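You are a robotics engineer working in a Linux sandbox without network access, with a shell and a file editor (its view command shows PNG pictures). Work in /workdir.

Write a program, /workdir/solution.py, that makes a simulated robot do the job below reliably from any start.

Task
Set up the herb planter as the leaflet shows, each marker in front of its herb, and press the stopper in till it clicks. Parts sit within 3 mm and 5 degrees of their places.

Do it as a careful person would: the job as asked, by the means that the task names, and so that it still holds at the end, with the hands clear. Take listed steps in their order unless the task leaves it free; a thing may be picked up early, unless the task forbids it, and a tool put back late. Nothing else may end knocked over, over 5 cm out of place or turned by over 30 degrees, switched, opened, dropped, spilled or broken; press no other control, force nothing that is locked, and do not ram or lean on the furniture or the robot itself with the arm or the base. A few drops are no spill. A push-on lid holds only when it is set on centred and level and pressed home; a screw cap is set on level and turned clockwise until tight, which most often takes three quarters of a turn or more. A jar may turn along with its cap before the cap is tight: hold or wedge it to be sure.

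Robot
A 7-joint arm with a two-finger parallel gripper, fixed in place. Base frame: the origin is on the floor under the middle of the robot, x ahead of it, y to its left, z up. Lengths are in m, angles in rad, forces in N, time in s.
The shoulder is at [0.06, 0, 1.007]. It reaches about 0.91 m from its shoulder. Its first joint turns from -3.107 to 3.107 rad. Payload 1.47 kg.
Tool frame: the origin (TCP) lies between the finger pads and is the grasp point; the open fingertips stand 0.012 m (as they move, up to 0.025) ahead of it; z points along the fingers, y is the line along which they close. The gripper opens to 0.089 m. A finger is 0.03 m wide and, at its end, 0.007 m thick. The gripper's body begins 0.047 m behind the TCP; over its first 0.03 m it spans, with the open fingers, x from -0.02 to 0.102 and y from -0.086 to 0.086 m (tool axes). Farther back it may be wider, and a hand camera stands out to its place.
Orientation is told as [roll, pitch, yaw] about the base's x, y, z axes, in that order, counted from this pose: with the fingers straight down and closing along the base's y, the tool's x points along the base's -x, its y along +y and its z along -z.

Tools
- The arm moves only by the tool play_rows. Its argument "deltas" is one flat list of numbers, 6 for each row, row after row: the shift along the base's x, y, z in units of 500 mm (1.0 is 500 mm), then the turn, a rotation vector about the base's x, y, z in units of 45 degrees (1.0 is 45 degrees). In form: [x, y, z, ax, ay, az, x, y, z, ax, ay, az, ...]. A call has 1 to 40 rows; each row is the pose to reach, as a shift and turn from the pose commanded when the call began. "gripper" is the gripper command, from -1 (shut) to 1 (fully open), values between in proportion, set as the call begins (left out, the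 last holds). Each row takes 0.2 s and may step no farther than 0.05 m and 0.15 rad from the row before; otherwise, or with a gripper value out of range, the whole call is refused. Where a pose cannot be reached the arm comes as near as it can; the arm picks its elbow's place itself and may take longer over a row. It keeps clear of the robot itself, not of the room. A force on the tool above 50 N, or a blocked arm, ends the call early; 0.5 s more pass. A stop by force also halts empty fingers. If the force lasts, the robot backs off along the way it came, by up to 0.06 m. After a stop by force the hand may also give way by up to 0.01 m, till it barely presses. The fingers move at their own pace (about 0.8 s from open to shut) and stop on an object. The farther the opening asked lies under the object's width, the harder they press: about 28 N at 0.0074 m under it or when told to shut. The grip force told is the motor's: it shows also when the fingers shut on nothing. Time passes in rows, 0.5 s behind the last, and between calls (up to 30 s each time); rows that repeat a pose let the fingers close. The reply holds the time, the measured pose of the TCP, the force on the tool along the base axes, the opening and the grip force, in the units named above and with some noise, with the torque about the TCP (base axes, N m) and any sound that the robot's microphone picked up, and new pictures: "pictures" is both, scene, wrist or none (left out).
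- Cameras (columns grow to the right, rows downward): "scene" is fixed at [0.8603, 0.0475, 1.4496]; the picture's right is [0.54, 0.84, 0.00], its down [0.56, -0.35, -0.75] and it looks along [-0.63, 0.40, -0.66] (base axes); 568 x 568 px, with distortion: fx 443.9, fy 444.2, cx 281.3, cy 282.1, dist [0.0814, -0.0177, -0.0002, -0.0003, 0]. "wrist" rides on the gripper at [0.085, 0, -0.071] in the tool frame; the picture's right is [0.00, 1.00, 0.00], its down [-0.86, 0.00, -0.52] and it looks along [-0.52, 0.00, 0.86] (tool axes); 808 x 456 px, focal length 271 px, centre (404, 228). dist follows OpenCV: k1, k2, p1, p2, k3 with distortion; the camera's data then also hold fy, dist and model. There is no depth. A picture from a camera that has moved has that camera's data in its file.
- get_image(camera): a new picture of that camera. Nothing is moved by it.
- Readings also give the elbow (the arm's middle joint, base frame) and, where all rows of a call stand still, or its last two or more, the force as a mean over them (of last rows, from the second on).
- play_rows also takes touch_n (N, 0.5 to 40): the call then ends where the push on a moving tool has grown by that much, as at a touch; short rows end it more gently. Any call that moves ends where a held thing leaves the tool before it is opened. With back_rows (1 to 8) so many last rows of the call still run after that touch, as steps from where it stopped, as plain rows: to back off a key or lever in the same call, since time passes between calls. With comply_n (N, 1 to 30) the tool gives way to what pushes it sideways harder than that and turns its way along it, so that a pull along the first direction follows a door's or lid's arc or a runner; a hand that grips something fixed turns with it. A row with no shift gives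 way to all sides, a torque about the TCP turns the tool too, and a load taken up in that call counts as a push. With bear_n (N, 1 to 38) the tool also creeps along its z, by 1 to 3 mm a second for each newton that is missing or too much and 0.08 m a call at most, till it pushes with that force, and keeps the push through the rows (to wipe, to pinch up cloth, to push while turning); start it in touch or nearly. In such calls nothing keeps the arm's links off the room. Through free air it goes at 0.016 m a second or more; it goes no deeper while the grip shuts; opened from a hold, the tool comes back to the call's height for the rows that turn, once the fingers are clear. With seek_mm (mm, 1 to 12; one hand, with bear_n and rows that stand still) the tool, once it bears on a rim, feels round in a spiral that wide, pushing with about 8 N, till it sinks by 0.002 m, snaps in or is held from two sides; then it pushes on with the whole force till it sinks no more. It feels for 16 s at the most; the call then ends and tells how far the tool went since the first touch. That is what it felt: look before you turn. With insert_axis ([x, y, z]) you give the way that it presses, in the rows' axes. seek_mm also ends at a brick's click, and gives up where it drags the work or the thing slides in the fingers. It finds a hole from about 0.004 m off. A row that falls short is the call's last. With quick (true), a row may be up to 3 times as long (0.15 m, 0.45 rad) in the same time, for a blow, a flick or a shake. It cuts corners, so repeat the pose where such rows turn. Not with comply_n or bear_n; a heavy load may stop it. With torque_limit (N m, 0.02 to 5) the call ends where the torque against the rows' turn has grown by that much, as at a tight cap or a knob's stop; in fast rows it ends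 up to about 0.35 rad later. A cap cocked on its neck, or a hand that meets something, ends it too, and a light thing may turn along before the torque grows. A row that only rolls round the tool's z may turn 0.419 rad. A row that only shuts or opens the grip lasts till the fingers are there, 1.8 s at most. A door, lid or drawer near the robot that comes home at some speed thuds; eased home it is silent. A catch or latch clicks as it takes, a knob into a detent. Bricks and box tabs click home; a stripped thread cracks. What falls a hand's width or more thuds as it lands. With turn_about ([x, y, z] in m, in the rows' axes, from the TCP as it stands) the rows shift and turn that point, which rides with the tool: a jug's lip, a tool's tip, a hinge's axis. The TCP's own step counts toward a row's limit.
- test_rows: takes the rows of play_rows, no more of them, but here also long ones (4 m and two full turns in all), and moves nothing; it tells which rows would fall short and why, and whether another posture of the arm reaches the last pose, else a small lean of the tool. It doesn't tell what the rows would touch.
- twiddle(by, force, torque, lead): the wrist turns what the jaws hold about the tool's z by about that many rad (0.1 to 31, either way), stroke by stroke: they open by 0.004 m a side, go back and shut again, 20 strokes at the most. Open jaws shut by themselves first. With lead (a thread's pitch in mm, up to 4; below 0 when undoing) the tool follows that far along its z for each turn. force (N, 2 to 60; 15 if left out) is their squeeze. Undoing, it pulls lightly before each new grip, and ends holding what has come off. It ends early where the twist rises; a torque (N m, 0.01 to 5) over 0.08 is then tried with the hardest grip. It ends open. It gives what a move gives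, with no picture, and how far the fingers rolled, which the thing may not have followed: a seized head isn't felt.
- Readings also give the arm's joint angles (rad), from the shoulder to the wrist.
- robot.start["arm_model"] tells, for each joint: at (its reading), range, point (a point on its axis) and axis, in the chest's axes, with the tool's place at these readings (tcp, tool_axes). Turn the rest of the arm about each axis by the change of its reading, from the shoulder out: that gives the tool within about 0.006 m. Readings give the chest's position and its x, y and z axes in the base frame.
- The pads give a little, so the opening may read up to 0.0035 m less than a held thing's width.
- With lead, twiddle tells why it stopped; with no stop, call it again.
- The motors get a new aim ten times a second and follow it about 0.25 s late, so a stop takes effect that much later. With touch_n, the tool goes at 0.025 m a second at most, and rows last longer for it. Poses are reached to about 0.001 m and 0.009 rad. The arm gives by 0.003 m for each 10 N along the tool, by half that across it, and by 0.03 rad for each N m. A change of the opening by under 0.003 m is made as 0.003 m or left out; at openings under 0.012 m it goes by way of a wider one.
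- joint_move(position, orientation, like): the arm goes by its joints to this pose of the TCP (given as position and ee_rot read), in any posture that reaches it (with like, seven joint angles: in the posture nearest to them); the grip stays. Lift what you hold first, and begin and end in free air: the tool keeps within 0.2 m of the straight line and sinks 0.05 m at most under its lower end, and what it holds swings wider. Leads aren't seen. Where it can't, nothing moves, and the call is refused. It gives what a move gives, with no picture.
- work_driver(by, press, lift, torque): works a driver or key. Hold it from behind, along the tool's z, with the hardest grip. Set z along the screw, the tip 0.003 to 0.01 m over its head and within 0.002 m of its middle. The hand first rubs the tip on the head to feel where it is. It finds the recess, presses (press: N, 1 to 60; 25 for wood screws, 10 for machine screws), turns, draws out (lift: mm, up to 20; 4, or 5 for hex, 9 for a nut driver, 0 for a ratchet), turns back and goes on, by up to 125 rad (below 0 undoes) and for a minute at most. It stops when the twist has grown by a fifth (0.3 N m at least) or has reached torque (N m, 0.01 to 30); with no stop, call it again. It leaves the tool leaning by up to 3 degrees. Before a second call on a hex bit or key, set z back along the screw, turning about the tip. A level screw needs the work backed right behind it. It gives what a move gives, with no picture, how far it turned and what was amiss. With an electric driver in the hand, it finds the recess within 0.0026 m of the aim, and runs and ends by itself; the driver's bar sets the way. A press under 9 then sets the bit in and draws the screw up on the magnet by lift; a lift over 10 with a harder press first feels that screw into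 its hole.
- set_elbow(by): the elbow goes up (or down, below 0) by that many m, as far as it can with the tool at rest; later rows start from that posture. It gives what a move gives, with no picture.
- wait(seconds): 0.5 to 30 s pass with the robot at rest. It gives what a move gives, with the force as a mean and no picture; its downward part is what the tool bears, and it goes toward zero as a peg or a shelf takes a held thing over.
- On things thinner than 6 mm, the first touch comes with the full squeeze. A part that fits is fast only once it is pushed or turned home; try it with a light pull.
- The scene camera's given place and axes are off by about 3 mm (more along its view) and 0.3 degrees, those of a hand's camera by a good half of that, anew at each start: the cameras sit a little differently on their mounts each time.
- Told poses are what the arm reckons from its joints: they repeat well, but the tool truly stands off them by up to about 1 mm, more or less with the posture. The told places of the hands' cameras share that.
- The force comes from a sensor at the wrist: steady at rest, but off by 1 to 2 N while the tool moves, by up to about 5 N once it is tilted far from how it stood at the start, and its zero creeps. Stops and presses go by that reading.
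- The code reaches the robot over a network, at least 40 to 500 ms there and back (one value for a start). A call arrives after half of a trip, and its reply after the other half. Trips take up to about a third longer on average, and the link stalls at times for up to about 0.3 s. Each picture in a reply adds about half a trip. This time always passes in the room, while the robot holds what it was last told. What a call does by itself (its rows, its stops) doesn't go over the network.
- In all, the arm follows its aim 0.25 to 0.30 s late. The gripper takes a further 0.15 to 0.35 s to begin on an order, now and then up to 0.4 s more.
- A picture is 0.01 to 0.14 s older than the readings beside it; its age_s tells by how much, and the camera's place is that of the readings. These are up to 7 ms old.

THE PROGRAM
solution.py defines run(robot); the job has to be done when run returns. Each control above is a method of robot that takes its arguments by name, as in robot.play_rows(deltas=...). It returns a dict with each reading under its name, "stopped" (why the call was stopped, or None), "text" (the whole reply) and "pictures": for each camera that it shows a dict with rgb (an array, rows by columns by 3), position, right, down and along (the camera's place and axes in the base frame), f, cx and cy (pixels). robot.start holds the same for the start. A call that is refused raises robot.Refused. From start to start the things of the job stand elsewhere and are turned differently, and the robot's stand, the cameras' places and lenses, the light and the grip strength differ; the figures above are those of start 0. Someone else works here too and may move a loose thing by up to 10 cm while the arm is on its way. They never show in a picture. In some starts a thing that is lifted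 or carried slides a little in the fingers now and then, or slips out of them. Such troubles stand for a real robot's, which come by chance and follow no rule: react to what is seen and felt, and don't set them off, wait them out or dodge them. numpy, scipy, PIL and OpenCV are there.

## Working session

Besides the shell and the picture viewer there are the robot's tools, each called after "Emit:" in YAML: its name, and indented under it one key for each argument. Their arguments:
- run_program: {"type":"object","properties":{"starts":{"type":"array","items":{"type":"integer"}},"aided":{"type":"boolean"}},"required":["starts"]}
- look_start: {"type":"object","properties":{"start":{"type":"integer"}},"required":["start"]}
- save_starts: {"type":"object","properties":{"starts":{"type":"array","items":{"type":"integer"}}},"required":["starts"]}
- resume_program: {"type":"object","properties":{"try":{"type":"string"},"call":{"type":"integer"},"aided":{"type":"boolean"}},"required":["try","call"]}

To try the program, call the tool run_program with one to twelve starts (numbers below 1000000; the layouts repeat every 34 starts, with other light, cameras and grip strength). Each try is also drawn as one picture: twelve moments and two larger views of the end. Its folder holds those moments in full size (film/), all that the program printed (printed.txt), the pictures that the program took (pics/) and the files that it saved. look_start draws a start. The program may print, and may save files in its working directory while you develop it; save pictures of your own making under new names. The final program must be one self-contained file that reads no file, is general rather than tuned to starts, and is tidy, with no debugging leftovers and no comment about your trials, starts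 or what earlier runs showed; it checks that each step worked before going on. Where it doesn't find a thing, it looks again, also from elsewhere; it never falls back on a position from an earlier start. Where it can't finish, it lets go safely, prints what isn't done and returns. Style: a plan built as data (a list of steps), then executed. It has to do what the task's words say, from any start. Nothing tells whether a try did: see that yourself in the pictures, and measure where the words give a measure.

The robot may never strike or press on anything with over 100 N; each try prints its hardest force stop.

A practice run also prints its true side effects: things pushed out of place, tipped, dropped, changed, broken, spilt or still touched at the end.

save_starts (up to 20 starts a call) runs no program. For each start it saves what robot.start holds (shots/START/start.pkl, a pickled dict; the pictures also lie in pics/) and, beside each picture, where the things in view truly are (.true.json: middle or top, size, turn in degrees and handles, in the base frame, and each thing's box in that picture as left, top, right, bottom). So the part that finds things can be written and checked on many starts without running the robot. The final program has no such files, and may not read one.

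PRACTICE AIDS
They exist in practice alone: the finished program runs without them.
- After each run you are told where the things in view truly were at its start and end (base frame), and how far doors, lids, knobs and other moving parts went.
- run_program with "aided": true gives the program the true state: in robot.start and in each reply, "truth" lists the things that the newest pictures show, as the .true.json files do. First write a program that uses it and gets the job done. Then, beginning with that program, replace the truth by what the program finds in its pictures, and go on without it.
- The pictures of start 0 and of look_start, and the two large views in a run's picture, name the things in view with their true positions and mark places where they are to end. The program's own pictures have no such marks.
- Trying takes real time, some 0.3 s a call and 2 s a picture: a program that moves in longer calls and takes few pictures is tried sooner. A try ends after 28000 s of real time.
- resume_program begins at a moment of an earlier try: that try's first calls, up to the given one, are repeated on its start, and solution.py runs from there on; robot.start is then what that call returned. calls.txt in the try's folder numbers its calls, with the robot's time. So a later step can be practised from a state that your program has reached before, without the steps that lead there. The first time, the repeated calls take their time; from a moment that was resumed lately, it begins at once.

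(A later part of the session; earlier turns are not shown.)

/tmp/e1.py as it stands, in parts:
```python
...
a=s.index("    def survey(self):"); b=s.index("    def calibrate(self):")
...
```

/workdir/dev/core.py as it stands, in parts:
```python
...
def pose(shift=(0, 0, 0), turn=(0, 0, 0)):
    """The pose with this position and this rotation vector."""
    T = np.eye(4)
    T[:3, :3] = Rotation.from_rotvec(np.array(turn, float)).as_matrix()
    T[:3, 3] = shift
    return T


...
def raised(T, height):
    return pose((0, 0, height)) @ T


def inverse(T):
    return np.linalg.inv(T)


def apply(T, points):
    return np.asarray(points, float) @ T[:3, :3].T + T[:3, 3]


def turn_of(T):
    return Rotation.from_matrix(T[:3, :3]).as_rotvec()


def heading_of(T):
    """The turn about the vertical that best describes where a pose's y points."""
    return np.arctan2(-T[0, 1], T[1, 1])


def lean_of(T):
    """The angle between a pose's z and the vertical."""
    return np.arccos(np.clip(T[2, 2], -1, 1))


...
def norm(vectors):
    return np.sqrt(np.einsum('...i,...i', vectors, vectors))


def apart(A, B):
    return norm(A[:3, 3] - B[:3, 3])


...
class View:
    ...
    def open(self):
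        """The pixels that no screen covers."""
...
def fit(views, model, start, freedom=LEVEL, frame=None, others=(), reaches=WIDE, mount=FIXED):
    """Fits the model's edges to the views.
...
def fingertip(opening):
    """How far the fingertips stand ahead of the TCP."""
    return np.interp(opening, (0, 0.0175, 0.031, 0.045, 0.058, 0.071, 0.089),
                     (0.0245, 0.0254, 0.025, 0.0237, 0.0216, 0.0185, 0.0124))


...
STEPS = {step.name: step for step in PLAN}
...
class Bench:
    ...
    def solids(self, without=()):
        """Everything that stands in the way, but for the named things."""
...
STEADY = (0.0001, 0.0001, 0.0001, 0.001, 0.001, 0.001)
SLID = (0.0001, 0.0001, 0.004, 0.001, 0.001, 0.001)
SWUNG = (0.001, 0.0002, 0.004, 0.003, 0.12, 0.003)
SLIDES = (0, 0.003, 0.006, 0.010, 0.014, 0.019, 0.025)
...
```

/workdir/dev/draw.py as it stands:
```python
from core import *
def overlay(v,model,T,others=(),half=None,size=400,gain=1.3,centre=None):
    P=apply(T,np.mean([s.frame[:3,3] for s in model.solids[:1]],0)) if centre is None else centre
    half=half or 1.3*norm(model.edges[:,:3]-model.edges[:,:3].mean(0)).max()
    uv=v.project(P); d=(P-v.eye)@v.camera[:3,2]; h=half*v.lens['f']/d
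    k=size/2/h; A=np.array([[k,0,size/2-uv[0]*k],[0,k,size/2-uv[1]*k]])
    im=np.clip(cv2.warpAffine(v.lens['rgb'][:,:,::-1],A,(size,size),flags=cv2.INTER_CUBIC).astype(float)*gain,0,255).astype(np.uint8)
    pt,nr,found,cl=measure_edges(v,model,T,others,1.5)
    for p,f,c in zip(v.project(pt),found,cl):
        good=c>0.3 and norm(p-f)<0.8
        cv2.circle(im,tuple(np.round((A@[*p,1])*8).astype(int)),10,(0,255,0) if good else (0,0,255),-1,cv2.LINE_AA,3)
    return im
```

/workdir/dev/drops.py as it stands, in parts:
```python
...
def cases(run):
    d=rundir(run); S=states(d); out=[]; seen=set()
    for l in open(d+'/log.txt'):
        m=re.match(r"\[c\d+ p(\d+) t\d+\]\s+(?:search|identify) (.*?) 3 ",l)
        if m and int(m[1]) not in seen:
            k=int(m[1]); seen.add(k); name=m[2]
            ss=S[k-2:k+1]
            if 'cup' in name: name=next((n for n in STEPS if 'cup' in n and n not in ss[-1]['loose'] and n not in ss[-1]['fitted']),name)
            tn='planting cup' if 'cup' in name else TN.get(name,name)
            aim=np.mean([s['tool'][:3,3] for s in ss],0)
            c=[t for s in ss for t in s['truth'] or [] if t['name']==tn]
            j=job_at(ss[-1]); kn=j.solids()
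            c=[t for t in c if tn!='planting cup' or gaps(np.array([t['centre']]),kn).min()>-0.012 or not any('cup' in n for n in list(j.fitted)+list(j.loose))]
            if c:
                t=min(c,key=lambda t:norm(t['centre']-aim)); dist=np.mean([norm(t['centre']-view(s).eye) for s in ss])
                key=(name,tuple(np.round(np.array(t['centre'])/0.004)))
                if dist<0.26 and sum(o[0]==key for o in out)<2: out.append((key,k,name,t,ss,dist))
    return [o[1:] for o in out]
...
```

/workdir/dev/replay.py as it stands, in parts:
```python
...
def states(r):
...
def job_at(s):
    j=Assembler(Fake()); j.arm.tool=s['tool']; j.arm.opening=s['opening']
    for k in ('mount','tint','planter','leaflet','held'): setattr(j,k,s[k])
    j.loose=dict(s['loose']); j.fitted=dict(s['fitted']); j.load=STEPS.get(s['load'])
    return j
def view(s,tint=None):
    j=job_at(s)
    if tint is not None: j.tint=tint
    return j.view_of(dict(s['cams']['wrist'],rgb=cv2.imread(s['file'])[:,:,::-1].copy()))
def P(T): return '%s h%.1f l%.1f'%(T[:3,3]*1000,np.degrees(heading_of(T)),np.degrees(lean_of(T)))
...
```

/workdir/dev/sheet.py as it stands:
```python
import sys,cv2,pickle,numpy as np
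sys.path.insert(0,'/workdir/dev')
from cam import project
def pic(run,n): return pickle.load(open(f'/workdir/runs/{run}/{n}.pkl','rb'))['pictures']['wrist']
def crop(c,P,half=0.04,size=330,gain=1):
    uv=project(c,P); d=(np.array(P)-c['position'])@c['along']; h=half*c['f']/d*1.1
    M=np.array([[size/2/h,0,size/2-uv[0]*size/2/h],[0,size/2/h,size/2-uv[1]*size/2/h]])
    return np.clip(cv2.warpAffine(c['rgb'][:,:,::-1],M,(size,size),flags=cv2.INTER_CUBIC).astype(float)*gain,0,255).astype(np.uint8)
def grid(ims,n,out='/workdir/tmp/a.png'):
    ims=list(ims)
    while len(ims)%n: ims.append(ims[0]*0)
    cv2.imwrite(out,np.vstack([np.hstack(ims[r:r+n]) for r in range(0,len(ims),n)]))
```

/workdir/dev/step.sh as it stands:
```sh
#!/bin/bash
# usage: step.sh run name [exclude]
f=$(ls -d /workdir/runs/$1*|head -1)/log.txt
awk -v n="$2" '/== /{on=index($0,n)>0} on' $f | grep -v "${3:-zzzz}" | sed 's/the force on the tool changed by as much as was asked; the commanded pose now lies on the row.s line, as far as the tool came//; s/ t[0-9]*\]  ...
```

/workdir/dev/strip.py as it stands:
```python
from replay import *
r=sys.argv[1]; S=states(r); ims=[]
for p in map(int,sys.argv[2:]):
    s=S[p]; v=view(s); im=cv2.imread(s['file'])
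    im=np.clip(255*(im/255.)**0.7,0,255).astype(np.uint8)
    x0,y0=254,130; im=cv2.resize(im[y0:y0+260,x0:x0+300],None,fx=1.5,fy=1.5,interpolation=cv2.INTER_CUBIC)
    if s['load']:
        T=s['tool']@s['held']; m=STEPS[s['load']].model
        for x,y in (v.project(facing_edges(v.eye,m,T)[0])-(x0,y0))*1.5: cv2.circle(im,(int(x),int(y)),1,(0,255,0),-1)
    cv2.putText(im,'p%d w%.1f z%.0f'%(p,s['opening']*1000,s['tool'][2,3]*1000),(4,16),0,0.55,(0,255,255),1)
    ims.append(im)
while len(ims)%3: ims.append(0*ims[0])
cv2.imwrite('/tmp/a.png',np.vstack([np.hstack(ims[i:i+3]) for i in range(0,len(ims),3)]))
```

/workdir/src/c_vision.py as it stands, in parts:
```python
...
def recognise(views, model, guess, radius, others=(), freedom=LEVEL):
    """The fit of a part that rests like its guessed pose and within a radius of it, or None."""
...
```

View /tmp/a.png

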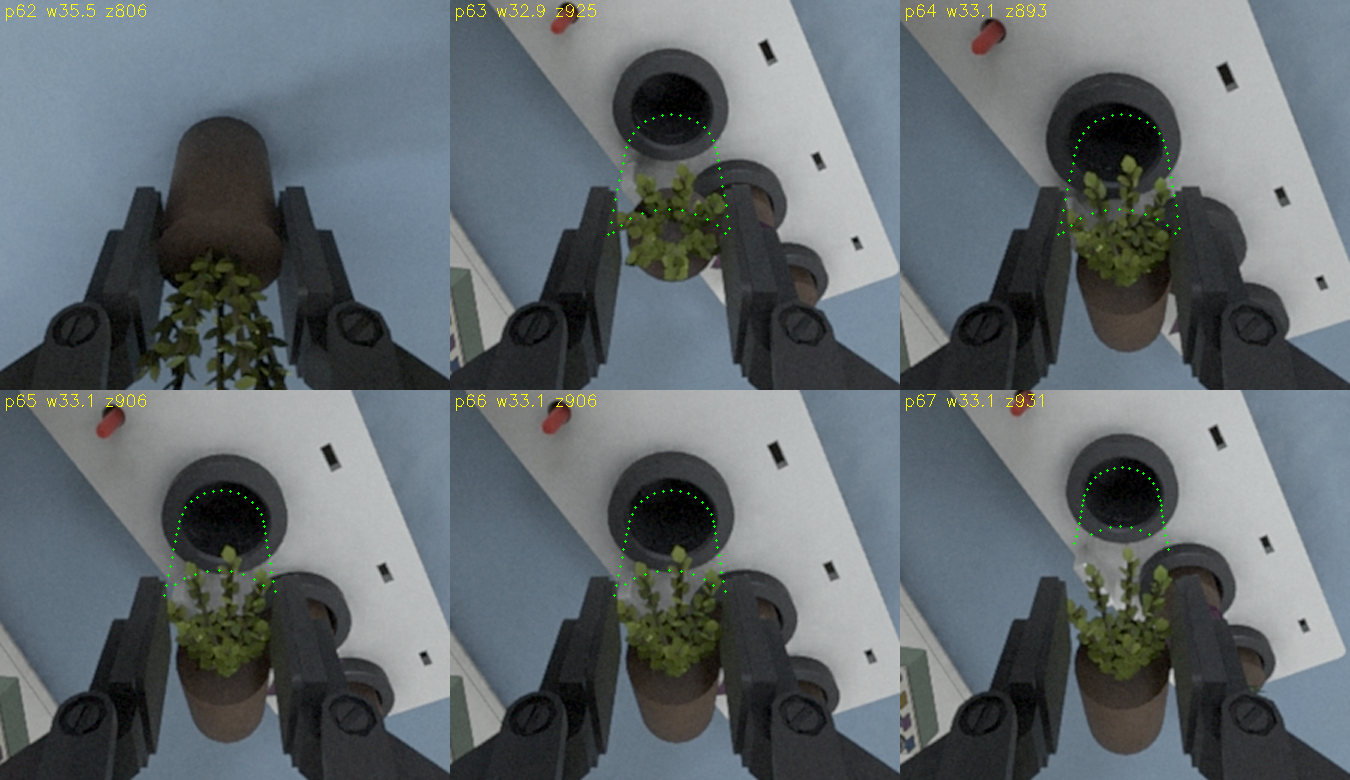

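```bash
cd /workdir && grep -H "truly slid" runs/0{19,20,21,22}*/log.txt | sed 's/runs\///; s/\/log.txt//; s/ t[0-9]*\] */] /; s/ \+/ /g' | cut -c1-130 | head -70; echo; grep -H -E "SLID|left the tool|slipped" runs/02[89]*/log.txt | sed 's/runs\///; s/\/log.txt//; s/ t[0-9]*\] */] /; s/ \+/ /g' | cut -c1-130
```

```text
019_start102:[c210 p70] truly slid rosemary marker [ 0.3 -0.6 -5.3] tilt 0 w 0.04
019_start102:[c235 p77] truly slid basil marker [ 0.1 0.4 -4.1] tilt 0 w 0.04
019_start105:[c205 p68] truly slid rosemary marker [-2.2 -0.6 -0.6] tilt 0 w 0.04
019_start105:[c246 p80] truly slid thyme marker [-1.3 -2.2 0.7] tilt 0 w 0.04
019_start105:[c289 p94] truly slid filler stopper [0.3 0.6 2.7] tilt 1 w 0.0315
019_start107:[c162 p54] truly slid purple basil seedling [-2.3 -0.1 -0.4] tilt 0 w 0.0359
019_start107:[c182 p60] truly slid golden thyme seedling [-0.6 0.8 -5.8] tilt 0 w 0.0353
019_start107:[c226 p74] truly slid basil marker [-0.9 -0.9 -2. ] tilt 0 w 0.0399
019_start107:[c246 p80] truly slid thyme marker [-1.8 -0.4 -3.4] tilt 0 w 0.0399
019_start108:[c148 p49] truly slid purple basil seedling [ -73.2 18.3 -117.6] tilt 0 w 0.0105
019_start108:[c219 p71] truly slid rosemary marker [-0.4 -0.8 -3.4] tilt 0 w 0.0402
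019_start108:[c262 p84] truly slid thyme marker [-1. -1.9 -1.2] tilt 0 w 0.0402
019_start110:[c174 p56] truly slid golden thyme seedling [-0.7 -0.1 -4.4] tilt 0 w 0.0353
019_start110:[c199 p64] truly slid rosemary marker [ 0.3 -0. -3.7] tilt 0 w 0.0399
020_start111:[c42 p17] truly slid water level float [ 21.7 102.6 -144.4] tilt 82 w 0.0
020_start111:[c70 p26] truly slid water level float [-2. -2.2 -1.9] tilt 50 w 0.0061
020_start111:[c71 p26] truly slid water level float [-3. -1.7 -0.4] tilt 2 w 0.0061
020_start111:[c72 p26] truly slid water level float [-0. -0.4 0. ] tilt 0 w 0.0061
020_start111:[c106 p37] truly slid water level float [ 0.6 -0.3 0.5] tilt 2 w 0.0061
020_start111:[c110 p38] truly slid water level float [-0.3 0.2 -0.1] tilt 0 w 0.0061
020_start111:[c176 p57] truly slid planting cup [ 30.8 60.9 -85.8] tilt 0 w 0.0
020_start111:[c206 p66] truly slid planting cup [ 0.9 -1.2 -0.4] tilt 19 w 0.0553
020_start111:[c207 p66] truly slid planting cup [0.1 0.4 0.7] tilt 1 w 0.0553
020_start111:[c230 p72] truly slid planting cup [ 77. 3.5 -85.8] tilt 0 w 0.0
020_start111:[c348 p120] truly slid planting cup [-0. 2. -0.1] tilt 3 w 0.0553
020_start111:[c349 p120] truly slid planting cup [-1. 0.9 -0.2] tilt 5 w 0.0553
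020_start111:[c629 p199] truly slid filler stopper [-2. -1.4 -0.3] tilt 1 w 0.0315
020_start112:[c53 p19] truly slid planter deck [ -2.2 -65.2 -148.5] tilt 0 w 0.0
020_start113:[c91 p33] truly slid planting cup [ -30.1 -45.5 -118. ] tilt 83 w 0.0
020_start113:[c227 p87] truly slid planting cup [-66.9 -5.1 -46.8] tilt 0 w 0.0
020_start113:[c287 p108] truly slid planting cup [0.9 0.2 0.5] tilt 0 w 0.056
020_start113:[c309 p115] truly slid rosemary seedling [-0. -0.4 -5.3] tilt 0 w 0.0352
020_start113:[c326 p119] truly slid purple basil seedling [ -19. 11.2 -117. ] tilt 0 w 0.0
020_start113:[c397 p140] truly slid rosemary marker [-177.9 83.2 -132.1] tilt 90 w 0.0
020_start113:[c425 p149] truly slid rosemary marker [-239.9 7.7 -853.7] tilt 90 w 0.0176
020_start113:[c426 p149] truly slid rosemary marker [-85.4 7.5 0.1] tilt 90 w 0.0
020_start113:[c632 p236] truly slid basil marker [ -23.7 -3. -114.8] tilt 90 w 0.0
020_start113:[c1035 p395] truly slid filler stopper [ -4.6 -9.3 -31.1] tilt 0 w 0.0
020_start114:[c90 p33] truly slid planting cup [ 8.9 -30.1 -44.7] tilt 0 w 0.0
020_start114:[c146 p52] truly slid planting cup [ 68.3 139.9 -86.3] tilt 0 w 0.0
020_start114:[c172 p61] truly slid planting cup [-0.3 0.6 -0.2] tilt 86 w 0.0532
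020_start114:[c173 p61] truly slid planting cup [ 0.5 0.4 -0.5] tilt 90 w 0.0532
020_start114:[c293 p77] truly slid rosemary seedling [-0.3 0.7 0.7] tilt 2 w 0.036
020_start114:[c314 p77] truly slid rosemary seedling [ 0. -0.5 -0.4] tilt 0 w 0.036
021_start138:[c141 p49] truly slid rosemary seedling [-0.2 -0.6 -4. ] tilt 0 w 0.0351
021_start138:[c142 p49] truly slid rosemary seedling [ 0.1 -0.2 -2.8] tilt 0 w 0.0351
021_start138:[c223 p75] truly slid basil marker [-0.5 -0.8 -4.4] tilt 0 w 0.04
021_start144:[c55 p21] truly slid planter deck [ 0.1 0.5 -3.9] tilt 1 w 0.0081
021_start144:[c195 p65] truly slid rosemary marker [-0.6 -1.1 -2.2] tilt 0 w 0.04
021_start152:[c67 p25] truly slid water level float [0.1 1.1 0.2] tilt 2 w 0.0061
021_start152:[c117 p44] truly slid water level float [ 1.6 -0.4 0.1] tilt 4 w 0.0061
021_start152:[c120 p44] truly slid water level float [ 2.7 -1.4 0.3] tilt 4 w 0.0061
021_start152:[c212 p73] truly slid water level float [-0.1 -0.3 -0.5] tilt 2 w 0.0058
021_start152:[c285 p95] truly slid water level float [ 0.8 -0.5 0.8] tilt 2 w 0.0058
021_start152:[c356 p115] truly slid water level float [ 0.2 0.6 -0.3] tilt 2 w 0.0058
021_start152:[c473 p150] truly slid water level float [-0.4 0.5 0.5] tilt 2 w 0.0058
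021_start152:[c532 p165] truly slid water level float [-0.4 -1. -0.4] tilt 2 w 0.0058
021_start152:[c645 p197] truly slid water level float [-1. -0.5 -0.2] tilt 2 w 0.0058
021_start152:[c692 p209] truly slid water level float [0.3 0.3 0.1] tilt 2 w 0.0058
021_start166:[c71 p28] truly slid water level float [-1.2 0.5 1.8] tilt 0 w 0.0057
021_start166:[c111 p40] truly slid planter deck [ 0.5 0.2 -4.8] tilt 0 w 0.0081
021_start166:[c112 p41] truly slid planter deck [-0.2 -0.2 -2.4] tilt 1 w 0.0081
021_start166:[c163 p57] truly slid planting cup [ 29.1 26.8 -45.1] tilt 0 w 0.0076
021_start166:[c266 p89] truly slid golden thyme seedling [ 8.5 0.4 -44.4] tilt 1 w 0.0335
021_start166:[c267 p89] truly slid golden thyme seedling [10. -9.7 -2.9] tilt 29 w 0.0281
021_start166:[c269 p90] truly slid golden thyme seedling [ 15.2 -61.1 -32.7] tilt 24 w 0.0108
021_start166:[c270 p90] truly slid golden thyme seedling [-8.7 2.1 -1.4] tilt 32 w 0.0
021_start166:[c368 p122] truly slid golden thyme seedling [ 1.9 1.6 -0.7] tilt 20 w 0.0356
021_start166:[c369 p122] truly slid golden thyme seedling [2.2 1.1 0.3] tilt 4 w 0.0356
021_start166:[c372 p123] truly slid golden thyme seedling [0.1 0.1 1.3] tilt 1 w 0.0356

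028_start109:[c186 p62] stop: stopped in row 4: the held thing left the tool [] F [0.2, 0.2, 0.2] w 0.0 [423.3 386.6 902.5] h106.6
028_start109:[c186 p62] TROUBLE a move was stopped: stopped in row 4: the held thing left the tool ['travel', 'follow', 'check']
028_start109:[c243 p82] SLID rosemary marker [ -0. 0.1 -17. ] r[ 0. -0. 0.]
028_start109:[c260 p87] SLID basil marker [ 0. 0. -2.4] r[ 0. -0. 0.]
028_start115:[c218 p75] SLID rosemary marker [-0. 0. 0.7] r[ 0. 0. -0.]
028_start116:[c237 p75] SLID basil marker [0. 0. 0.7] r[-0. -0. 0.]
029_start120:[c266 p87] SLID filler neck [-0. 0. 0.4] r[-0. -0. 0.]
029_start121:[c68 p27] SLID deck [ 1.6 0.4 -12.2] r[ 0.4 -4. -0. ]
029_start123:[c190 p64] SLID thyme seedling [ -0.1 -0.1 -12.9] r[0. 0. 0.]
029_start123:[c194 p66] SLID thyme seedling [ 0. -0. -25.3] r[-0. 0. 0.]
029_start123:[c198 p67] SLID thyme seedling [ -0.1 0.1 -20.6] r[-0. 0. 0.]
029_start123:[c292 p98] SLID thyme marker [ 0. -0. -2.3] r[-0. -0. 0.]
029_start125:[c201 p68] SLID rosemary marker [ 0. -0. -2.7] r[-0. 0. -0.]
029_start125:[c220 p74] SLID basil marker [-0. 0. -3.8] r[-0. 0. -0.]
029_start126:[c142 p48] SLID rosemary seedling [ 0.1 -0. -11.9] r[ 0. -0. -0.]
029_start126:[c158 p52] SLID rosemary seedling [ -0. -0.1 -13.6] r[-0. -0. 0.]
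029_start126:[c162 p53] SLID rosemary seedling [ -0.2 -0. -25.2] r[-0. 0. 0.]
```

```bash
cd /workdir && cat > dev/t4.py <<'E'
from replay import *
# opening while a part is held, against the opening at the grip
for d in sorted(glob.glob('/workdir/runs/0[12]*')):
    if not os.path.exists(d+'/states.pkl') or int(os.path.basename(d)[:3])<19: continue
    S=states(d); w0=None; out=[]; prev=None; ws=[]
    for p in range(2,len(S)):
        s=S[p]
        if s['load'] and prev is not None and prev['load']!=s['load']: w0=prev['opening']; ws=[]; p0=p
        if s['load'] and w0: ws.append(s['opening']-w0)
        if not s['load'] and ws:
            if np.abs(ws).max()>0.0007 and min(ws)>-0.6*w0: out.append('%s p%d w%.1f %s'%(prev['load'],p0,w0*1000,np.round(np.array(ws)*1000,1).tolist()[:5]))
            ws=[]
        prev=s
    if out: print(os.path.basename(d),out)
E
dev/py dev/t4.py | cut -c1-400
```

```text
019_start106 ['rosemary cup p33 w55.6 [-1.2, -1.2]']
019_start108 ['thyme seedling p64 w35.5 [-2.4, -2.4]']
021_start166 ['thyme seedling p90 w35.6 [-7.5]']
022_start200 ['rosemary cup p40 w54.5 [-1.4, -1.4]']
028_start109 ['thyme seedling p62 w35.9 [-8.6]']
029_start123 ['thyme seedling p63 w35.5 [-2.6, -2.4, -2.4, -2.4, -2.4]']
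029_start126 ['thyme cup p42 w54.1 [-1.0, -1.0]', 'rosemary seedling p47 w35.8 [-2.2, -2.2, -2.2, -2.2, -2.2]']
```

```bash
cd /workdir && W=150 dev/step.sh 028_start109 "rosemary marker" "fit deck" | cut -c1-150 | tail -n +9| head -50;  W=160 dev/step.sh 029_start121 "deck" "zzz" | tail -n +8 | head -44
```

```text
[c233 p79] fit rosemary marker 1 q0.85 n40 [567.8 200.1 744. ] h-128.8 d [0.1 0.2 0. ] r[ 0. 0. -0.1] 
[c235 p79] lower ('26.6', 4, '[568.6 199.4 788.2] h-39.2 l6.2', [0.0, 0.0, 0.1]) 1.4s
[c236 p79] set_opening (0, 0.04) 1.9s
[c237 p80] fit rosemary marker 1 q0.95 n24 [567.3 200.4 744. ] h-128.6 d [ 0. -0.6 0. ] r[ 0. -0. 0.2] 
[c240 p80] travel ('[287.2 442. 901.1] h-133.7 l6.1', ([0.9, 0.1, 0.21, 2.14, -0.08, 0.8, 0.35], 1.2932)) 10.3s
[c241 p81] fit rosemary marker 1 q0.90 n45 [288.3 442.7 857.4] h136.9 l0.1 d [-0. 0.1 0.1] r[0. 0. 0.] 
[c243 p82] fit rosemary marker 1 q0.77 n24 [288.1 442.7 814.7] h136.9 l0.2 d [0. 0.1 0.1] r[-0. -0. 0.] 
[c243 p82] fit rosemary marker 1 q0.83 n24 [288.1 442.8 815. ] h136.9 l0.2 d [ 0. -0. 0.4] r[-0. 0. -0.] 
[c243 p82] fit rosemary marker 1 q0.83 n24 [288.1 442.8 815. ] h136.9 l0.2 d [ 0. -0. 3.4] r[-0. 0. -0.] 
[c243 p82] fit rosemary marker 1 q0.59 n24 [288.1 442.8 805.8] h136.9 l0.2 d [-0. 0. -2.8] r[ 0. 0. -0.] 
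[c243 p82] fit rosemary marker 1 q0.59 n24 [288.1 442.8 805.8] h136.9 l0.2 d [ 0. -0. 1.2] r[ 0. 0. -0.] 
[c243 p82] fit rosemary marker 1 q0.86 n14 [288.1 442.8 797.6] h136.9 l0.2 d [-0. 0. -3.] r[-0. -0. 0.] 
[c243 p82] fit rosemary marker 1 q0.92 n14 [288.1 442.8 797.6] h136.9 l0.2 d [ 0. -0. 2.] r[ 0. -0. 0.] 
[c243 p82] fit rosemary marker 1 q0.36 n4 [288.1 442.8 790.4] h136.9 l0.2 d [-0. -0. 0.8] r[0. 0. 0.] 
[c243 p82] SLID rosemary marker [ -0. 0.1 -17. ] r[ 0. -0. 0.]
[c243 p82] line_up [-0.3 -0.2 0.8] r[-0.2 -0.1 0.1] 3.6s
[c244 p82] lower ('2.8', 5, '[287.2 441.9 855.2] h-133.6 l6.2', [0.0, 0.0, 0.0]) 1.2s
[c245 p82] set_opening (0.049, 0.0489) 1.2s
[c247 p83] fit rosemary marker 1 q0.95 n39 [287.8 442.6 796.9] h136.1 l0.4 d [-0.4 0.3 0.3] r[-0.3 -0.3 -0.7] 
[c247 p83] inspect ('rosemary marker', True, 1, '[-0.4 0.3 0.3] r[-0.2 -0.3 0. ]') 0.0s
[c59 p24] fit deck 1 q1.00 n167 [355.8 300.9 740. ] h-44.1 d [-0.2 0.1 0. ] r[ 0. 0. -0.] 
[c59 p24] fit deck 1 q1.00 n167 [355.8 300.9 740. ] h-44.1 d [-0.2 0.1 0. ] r[ 0. 0. -0.] 
[c61 p24] lower ('30.9', 4, '[398.4 330. 780.6] h136.1 l0.5', [0.1, -0.2, -0.1]) 2.7s
[c62 p24] set_opening (0, 0.0081) 1.7s
[c63 p25] fit deck 1 q0.99 n130 [356. 300.8 740.2] h-43.9 l0.1 d [0.3 0.1 0.2] r[-0. -0.1 0.2] 
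[c65 p25] travel ('[506.1 327. 930. ] h156.2 l0.2', ([0.55, 0.31, 0.1, 1.75, -0.03, 1.08, 1.07], 1.2702)) 6.8s
[c66 p26] fit planter 1 q0.96 n83 [506.1 456.9 740. ] h-50.5 d [ 0.3 -0.2 0. ] r[0. 0. 0.1] 
[c66 p26] fit planter 1 q0.95 n83 [506.1 457. 740. ] h-50.5 d [ 0.3 -0.2 0. ] r[0. 0. 0.1] 
[c67 p26] travel ('[551.5 480.6 897.3] h129.5 l0.5', ([0.75, 0.87, 0.04, 0.95, -0.02, 1.31, 1.66], 1.1551)) 6.2s
[c68 p27] fit deck 1 q0.22 n130 [506.7 457.3 856.8] h-50.4 l0.3 d [-0. -0. 0.] r[-0. 0. -0.] 
[c68 p27] fit deck 1 q0.21 n130 [506.7 457.3 856.8] h-50.4 l0.3 d [-0. -0. 0.1] r[-0. 0. -0.] 
[c68 p27] fit deck 1 q0.30 n131 [506.9 457.3 851.6] h-50.3 l0.3 d [ 0.1 0. -2.2] r[ 0. -0. 0.] 
[c68 p27] fit deck 1 q0.30 n131 [506.9 457.3 851.5] h-50.3 l0.3 d [0.1 0.1 0.8] r[ 0. -0. 0.] 
[c68 p27] fit deck 1 q0.37 n135 [506.8 457.3 846.8] h-50.3 l0.3 d [ 0.1 -0. 0. ] r[-0. -0. 0.] 
[c68 p27] fit deck 1 q0.28 n136 [506.8 457.3 844.3] h-50.4 l0.3 d [-0. 0. 1.6] r[ 0. -0. -0.] 
[c68 p27] fit deck 1 q0.27 n136 [506.8 457.3 841.9] h-50.4 l0.3 d [0. 0. 4.1] r[-0. -0. 0.] 
[c68 p27] fit deck 1 q0.12 n140 [506.8 457.3 836.4] h-50.4 l0.3 d [-0. 0.1 4.6] r[ 0. -0. -0.] 
[c68 p27] fit deck 1 q0.34 n128 [506.8 457.4 855.9] h-50.3 l2.2 d [-0. 0.1 -0.9] r[0.1 2.2 0.1] 
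[c68 p27] fit deck 1 q0.36 n128 [506.8 457.3 855.6] h-50.3 l2.3 d [0. 0.1 1.8] r[0. 2.3 0.1] 
[c68 p27] fit deck 1 q0.35 n131 [507.2 457.1 851.6] h-50.3 l0.4 d [0.5 0.2 0.8] r[0.1 0.1 0. ] 
[c68 p27] fit deck 1 q0.99 n132 [508.1 456.3 844.6] h-50.3 l4.0 d [ 1.6 0.4 -2.2] r[ 0.4 -4. 0. ] 
[c68 p27] fit deck 1 q0.99 n132 [508.1 456.3 844.6] h-50.3 l4.0 d [1.6 0.5 1.8] r[ 0.4 -4. -0. ] 
[c68 p27] fit deck 1 q0.36 n133 [507.7 456.4 843. ] h-50.4 l1.2 d [1.3 0.2 5.3] r[ 0. -1.2 -0. ] 
[c68 p27] fit deck 1 q0.17 n139 [507. 456.9 835. ] h-50.3 l0.9 d [ 0.5 -0.1 3.2] r[-0. 0.8 0. ] 
[c68 p27] SLID deck [ 1.6 0.4 -12.2] r[ 0.4 -4. -0. ]
[c70 p28] fit deck 1 q0.98 n132 [506.3 456.3 831.4] h-50.4 l0.2 d [-0. 0. -0.] r[ 0. 0. -0.] 
[c72 p29] fit deck 1 q0.98 n132 [505.8 456.7 831.3] h-50.4 l0.2 d [-0. 0. -0.] r[ 0. -0. -0.] 
[c72 p29] line_up [ 0. -0.4 33.4] r[-0.2 0. 0.1] 9.1s
[c73 p29] lower ('35.4', 5, '[552.5 479.3 848.7] h129.6 l4.4', [0.6, 0.3, 1.3]) 4.3s
[c74 p29] set_opening (0.017099999999999997, 0.0175) 1.5s
[c76 p30] fit deck 1 q0.99 n163 [506. 456.6 798.3] h-50.4 l0.2 d [ 0.2 -0.4 0.3] r[-0. -0.2 0.2] 
[c76 p30] inspect ('deck', True, 1, '[0. 0. 0.] r[0. 0. 0.]') 0.1s
```

```bash
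cd /workdir && cat > dev/slides.py <<'E'
from replay import *
import core
TN = {'float': 'water level float', 'deck': 'planter deck', 'rosemary seedling': 'rosemary seedling', 'basil seedling': 'purple basil seedling',
       'thyme seedling': 'golden thyme seedling', 'stopper': 'filler stopper', 'planter': 'green herb planter'}
rows=[]
for r in sys.argv[2:]:
  for d in sorted(glob.glob('/workdir/runs/%s*'%r)):
    S=states(d); prev=None; held=None
    for p in range(2,len(S)):
        s=S[p]
        if s['load'] and (prev is None or prev['load']!=s['load']): held=s['held']; w0=prev['opening']; k=0
        prev=s
        if not s['load'] or 'file' not in s or abs(s['opening']-w0)>0.0016: continue
        k+=1
        if k>4: continue
        j=job_at(s); j.held=held; v=view(s); m=j.load.model; tool=s['tool']; part=tool@held; others=j.solids()
        if lean_of(part)>0.15: continue
        pads = pose(apply(tool, (0, 0, fingertip(j.arm.opening) - 0.008)), (0, 0, heading_of(tool)))
        true=None
        if s['truth']:
            n='planting cup' if s['load'].endswith('cup') else TN.get(s['load'],s['load']); c=[t for t in s['truth'] if t['name']==n]
            if c:
                t=min(c,key=lambda t:norm(t['centre']-part[:3,3])); true=(t['centre'][2]-apply(part,(0,0,t['size'][2]/2))[2],t['tilt'])
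        f=lambda x:(x.quality,x.points,(x.pose[2,3]-part[2,3]),apart(x.pose,part),norm(turn_of(x.pose@inverse(part))))
        still=fit([v],m,part,STEADY,pads,others,(2,2))
        slid=[f(fit([v],m,raised(part,-x),SLID,pads,others)) for x in SLIDES] if still.quality<0.9 else []
        swung=[f(fit([v],m,raised(part,-x),SWUNG,pads,others)) for x in SLIDES] if still.quality<0.65 else []
        rows.append(dict(run=os.path.basename(d),p=p,name=s['load'],true=true,still=f(still),slid=slid,swung=swung,z=part[2,3]))
pickle.dump(rows,open(sys.argv[1],'wb')); print(len(rows))
E
time (dev/py dev/slides.py /tmp/sl1.pkl 019 021 028 & dev/py dev/slides.py /tmp/sl2.pkl 022 023 029; wait)
```

```text
519
541
real	2m11.850s
user	3m58.955s
sys	0m12.928s
```

```bash
cd /workdir && cat > dev/t5.py <<'E'
import pickle,numpy as np
rows=pickle.load(open('/tmp/sl1.pkl','rb'))+pickle.load(open('/tmp/sl2.pkl','rb'))
def decide(r,share,pen,g1,g2,floor,e1=0.85):
    q,n=r['still'][:2]; dz=0
    merit=lambda x:x[0]*(min(x[1]/max(n,1),1) if share else 1)-pen*x[3]
    for c,enough,gain in ((r['slid'],e1,g1),(r['swung'],0.6,g2)):
        if q<enough and c:
            b=max(c,key=merit)
            if merit(b)>max(q+gain,floor): q,dz=b[0],b[2]
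    return dz
for cfg in [(0,0,.12,.2,.5),(1,0,.12,.2,.5),(1,5,.1,.17,.45),(1,8,.08,.15,.45),(1,8,.05,.12,.45),(1,12,.05,.12,.4)]:
    miss=[];false=[];unk=[]
    for r in rows:
        dz=decide(r,*cfg); tag='%s p%d %s q%.2f est%.1f'%(r['run'][:3]+r['run'][9:],r['p'],r['name'],r['still'][0],dz*1000)
        if r['true'] is None:
            if abs(dz)>0.002: unk.append(tag)
        elif abs(dz-r['true'][0])>0.0025: (false if abs(dz)>0.002 else miss).append(tag+' true%.1f'%(r['true'][0]*1000))
    print(cfg,len(miss),len(false),len(unk))
    if cfg[1] in (0,8) and cfg[2] in(.12,.08) and (cfg[0],cfg[1])!=(1,0):
        for n,l in (('miss',miss),('false',false),('unk',unk)): print('  ',n,'; '.join(l))
E
dev/py dev/t5.py
```

```text
(0, 0, 0.12, 0.2, 0.5) 0 11 13
   miss 
   false 019102 p71 rosemary marker q0.38 est-3.1 true-5.6; 022171 p48 rosemary seedling q0.38 est-14.5 true0.1; 022171 p49 rosemary seedling q0.37 est-23.1 true-0.2; 022171 p50 rosemary seedling q0.36 est-25.0 true-0.0; 022171 p51 rosemary seedling q0.34 est-23.5 true-0.3; 022171 p64 rosemary seedling q0.35 est-17.1 true0.4; 022171 p65 rosemary seedling q0.26 est-10.0 true-0.3; 022171 p66 rosemary seedling q0.29 est-15.6 true-0.4; 022182 p75 rosemary marker q0.44 est-19.1 true0.3; 022182 p76 rosemary marker q0.35 est-27.2 true0.3; 023192 p68 rosemary marker q0.01 est-24.2 true-2.8
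   unk 028109 p82 rosemary marker q0.77 est-17.0; 028109 p87 basil marker q0.16 est-2.4; 028109 p88 basil marker q0.04 est-2.4; 029121 p26 deck q0.28 est-3.4; 029121 p27 deck q0.22 est-12.2; 029121 p28 deck q0.23 est-12.2; 029121 p29 deck q0.19 est-12.3; 029123 p98 thyme marker q0.14 est-2.3; 029123 p99 thyme marker q0.02 est-2.2; 029125 p68 rosemary marker q0.18 est-2.7; 029125 p69 rosemary marker q0.03 est-2.7; 029125 p74 basil marker q0.05 est-3.8; 029125 p75 basil marker q0.01 est-3.8
(1, 0, 0.12, 0.2, 0.5) 0 10 12
(1, 5, 0.1, 0.17, 0.45) 0 10 12
(1, 8, 0.08, 0.15, 0.45) 0 9 12
   miss 
   false 019102 p71 rosemary marker q0.38 est-3.1 true-5.6; 019102 p72 rosemary marker q0.33 est-3.1 true-5.7; 022171 p49 rosemary seedling q0.37 est-13.8 true-0.2; 022171 p51 rosemary seedling q0.34 est-3.3 true-0.3; 022171 p64 rosemary seedling q0.35 est-2.8 true0.4; 022171 p65 rosemary seedling q0.26 est-10.2 true-0.3; 022171 p66 rosemary seedling q0.29 est-9.7 true-0.4; 022182 p75 rosemary marker q0.44 est-3.6 true0.3; 022182 p76 rosemary marker q0.35 est4.2 true0.3
   unk 028109 p87 basil marker q0.16 est-2.4; 028109 p88 basil marker q0.04 est-2.4; 029121 p26 deck q0.28 est-3.4; 029121 p27 deck q0.22 est-12.2; 029121 p28 deck q0.23 est-12.2; 029121 p29 deck q0.19 est-12.3; 029123 p98 thyme marker q0.14 est-2.3; 029123 p99 thyme marker q0.02 est-2.2; 029125 p68 rosemary marker q0.18 est-2.7; 029125 p69 rosemary marker q0.03 est-2.7; 029125 p74 basil marker q0.05 est-3.8; 029125 p75 basil marker q0.01 est-3.8
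(1, 8, 0.05, 0.12, 0.45) 1 11 12
(1, 12, 0.05, 0.12, 0.4) 1 6 12
```

```bash
cd /workdir && dev/py dev/strip.py 022_start171 47 48 49 && cp /tmp/a.png /tmp/b.png && dev/py dev/strip.py 022_start182 74 75 76 && cp /tmp/a.png /tmp/c.png && dev/py dev/strip.py 028_start109 80 81 82 && dev/py -c "
import cv2,numpy as np
cv2.imwrite('/tmp/a.png',np.vstack([cv2.imread('/tmp/%s.png'%k) for k in 'bca']))"
```

```text
(no output)
```

View /tmp/a.png

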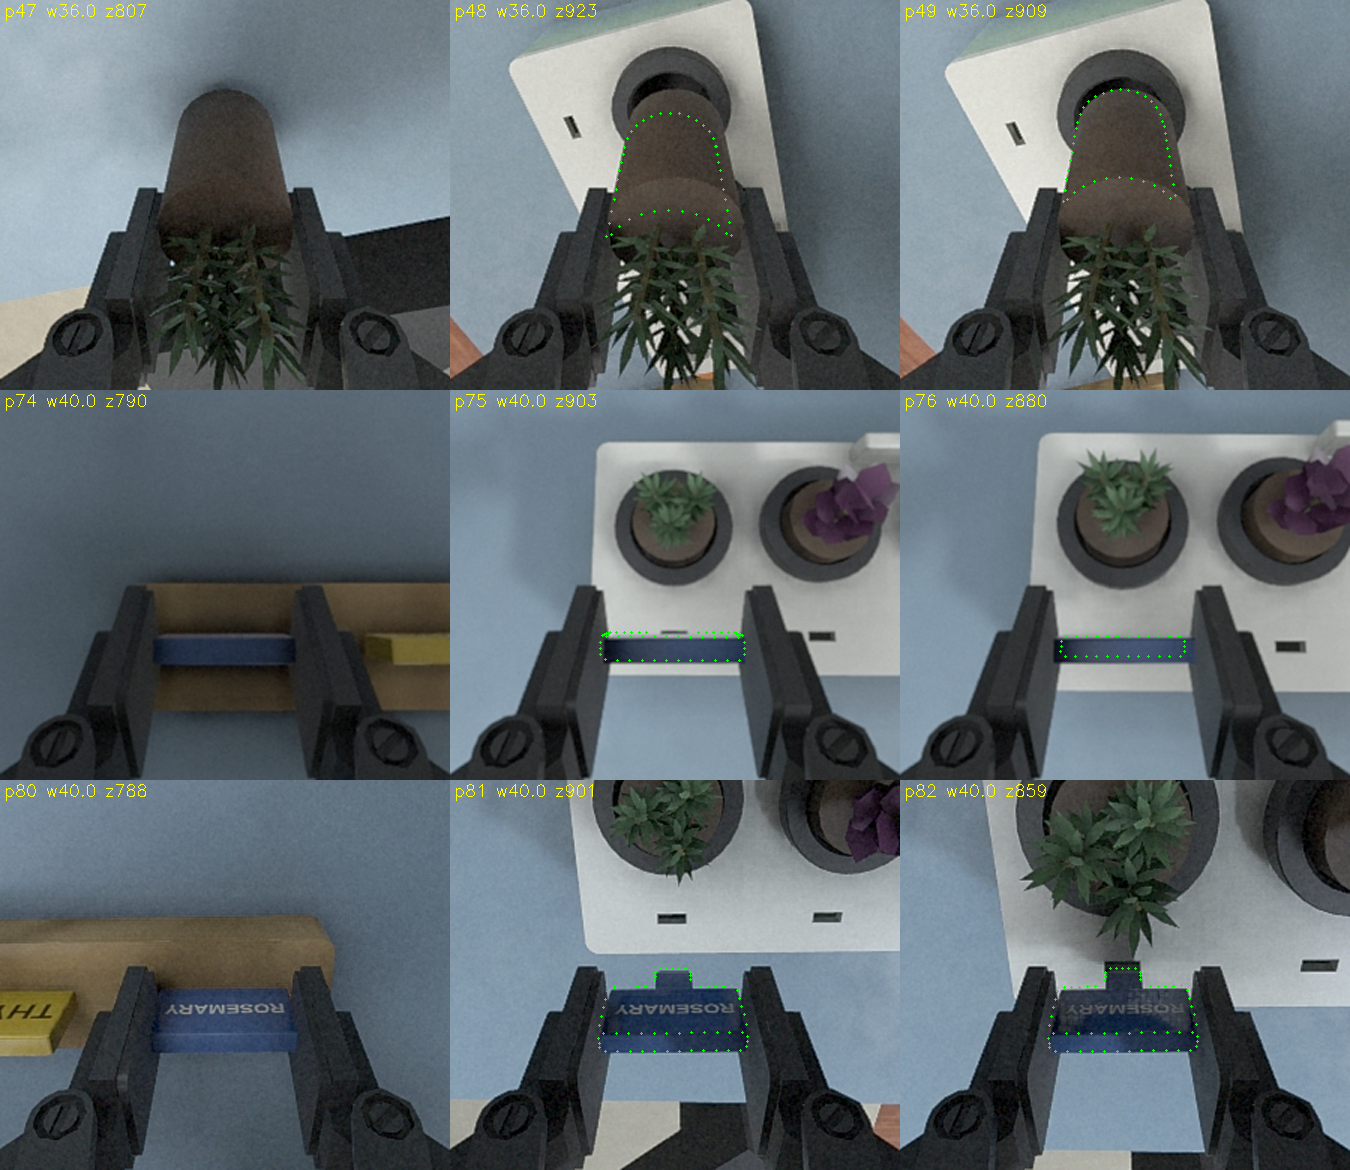

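```bash
cd /workdir && W=150 dev/step.sh 022_start171 "rosemary seedling" "fit deck" | head -16; cat > dev/t6.py <<'E'
from replay import *
S=states('022_start171'); st=STEPS['rosemary seedling']
for p in (46,47):
    s=S[p]; j=job_at(s); v=view(s); part=S[46]['loose'][st.name]; o=j.solids([st.name])
    r=recognise([v],st.model,part,0.13,o); print(p,P(part),r and (r.quality,r.points,P(r.pose)),[t['centre'] for t in s['truth'] if t['name']==st.name])
E
dev/py dev/t6.py
```

```text
[c129 p45] == rosemary seedling
[c129 p45] choose_grasp ('rosemary seedling', 0.036, 0.056, '[278.6 129.2 806.5] h165.0 l0.0', [0.25, 0.53, 0.81, 0.8, -0.0, -0.0, 0.0], '[-0. 0. 66.5
[c130 p45] set_opening (0.055999999999999994, 0.0556) 2.3s
[c132 p45] travel ('[278.6 129.2 878.9] h165.0 l0.0', ([0.55, -0.68, -0.02, 2.89, -0.01, 0.93, 0.8], 1.268)) 5.6s
[c133 p46] fit rosemary seedling 1 q0.54 n34 [279.1 130.5 740. ] h165.2 d [-0.1 -1.3 0. ] r[0. 0. 0.2] TRUE d[10.9 -2.5 0. ] yaw -107.0 tilt 0
[c133 p46] fit rosemary seedling 1 q0.60 n33 [279.7 130.4 740. ] h165.2 d [-0.8 -1.4 0. ] r[0. 0. 0.2] TRUE d[10.3 -2.4 0. ] yaw -107.0 tilt 0
[c133 p46] search rosemary seedling 1 ['0.85 [282.4 131.1 740. ] h165.0 l0.0', '0.00 [220.5 -2. 740. ] h165.0 l0.0'] 0.0s
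[c133 p46] fit rosemary seedling 1 q0.59 n32 [281. 130.4 740. ] h164.8 d [1.1 1. 0. ] r[ 0. 0. -0.2] TRUE d[ 9. -2.4 0. ] yaw -107.0 tilt 0
[c135 p46] lower ('71.8', 4, '[279.4 130.5 806.3] h165.1 l0.1', [0.1, 0.0, 0.0]) 3.1s
[c136 p46] set_opening (0, 0.036) 1.6s
[c137 p47] fit rosemary seedling 1 q0.38 n38 [279.9 132.1 740. ] h165.2 d [ 0.3 -1.7 0. ] r[-0. -0. 0.] TRUE d[10.1 -5.1 -0. ] yaw -107.0 tilt 0
[c139 p47] truly slid rosemary seedling [-11.1 -8.3 0.3] tilt 0 w 0.036
[c139 p47] travel ('[498.5 17.7 924.1] h-105.0 l0.1', ([0.48, -0.06, -0.44, 2.23, -0.02, 0.96, -1.25], 1.3018)) 8.9s
[c140 p48] fit rosemary seedling 1 q0.38 n38 [497. 17.6 855.9] h-104.8 l0.2 d [ 0. -0. 0.] r[-0. -0. 0.] TRUE d[4.9 7.5 0.1] yaw -17.0 tilt 0
[c140 p48] fit rosemary seedling 1 q0.40 n38 [497. 17.6 856.5] h-104.8 l0.2 d [ 0. -0. 0.6] r[-0. -0. 0.] TRUE d[ 4.9 7.5 -0.5] yaw -17.0 tilt 0
[c140 p48] fit rosemary seedling 1 q0.42 n39 [497. 17.6 852. ] h-104.8 l0.2 d [-0. -0. -0.9] r[-0. 0. -0.] TRUE d[4.9 7.5 4. ] yaw -17.0 tilt 0
46 [278.62 129.25 740.  ] h-0.0 l0.0 (np.float32(1.0), 29, '[289.42 129.95 740.  ] h-0.3 l0.0') [[0.29, 0.128, 0.791]]
47 [278.62 129.25 740.  ] h-0.0 l0.0 (np.float32(0.9837539), 38, '[289.11 127.97 740.  ] h-0.0 l0.0') [[0.29, 0.127, 0.791]]
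```

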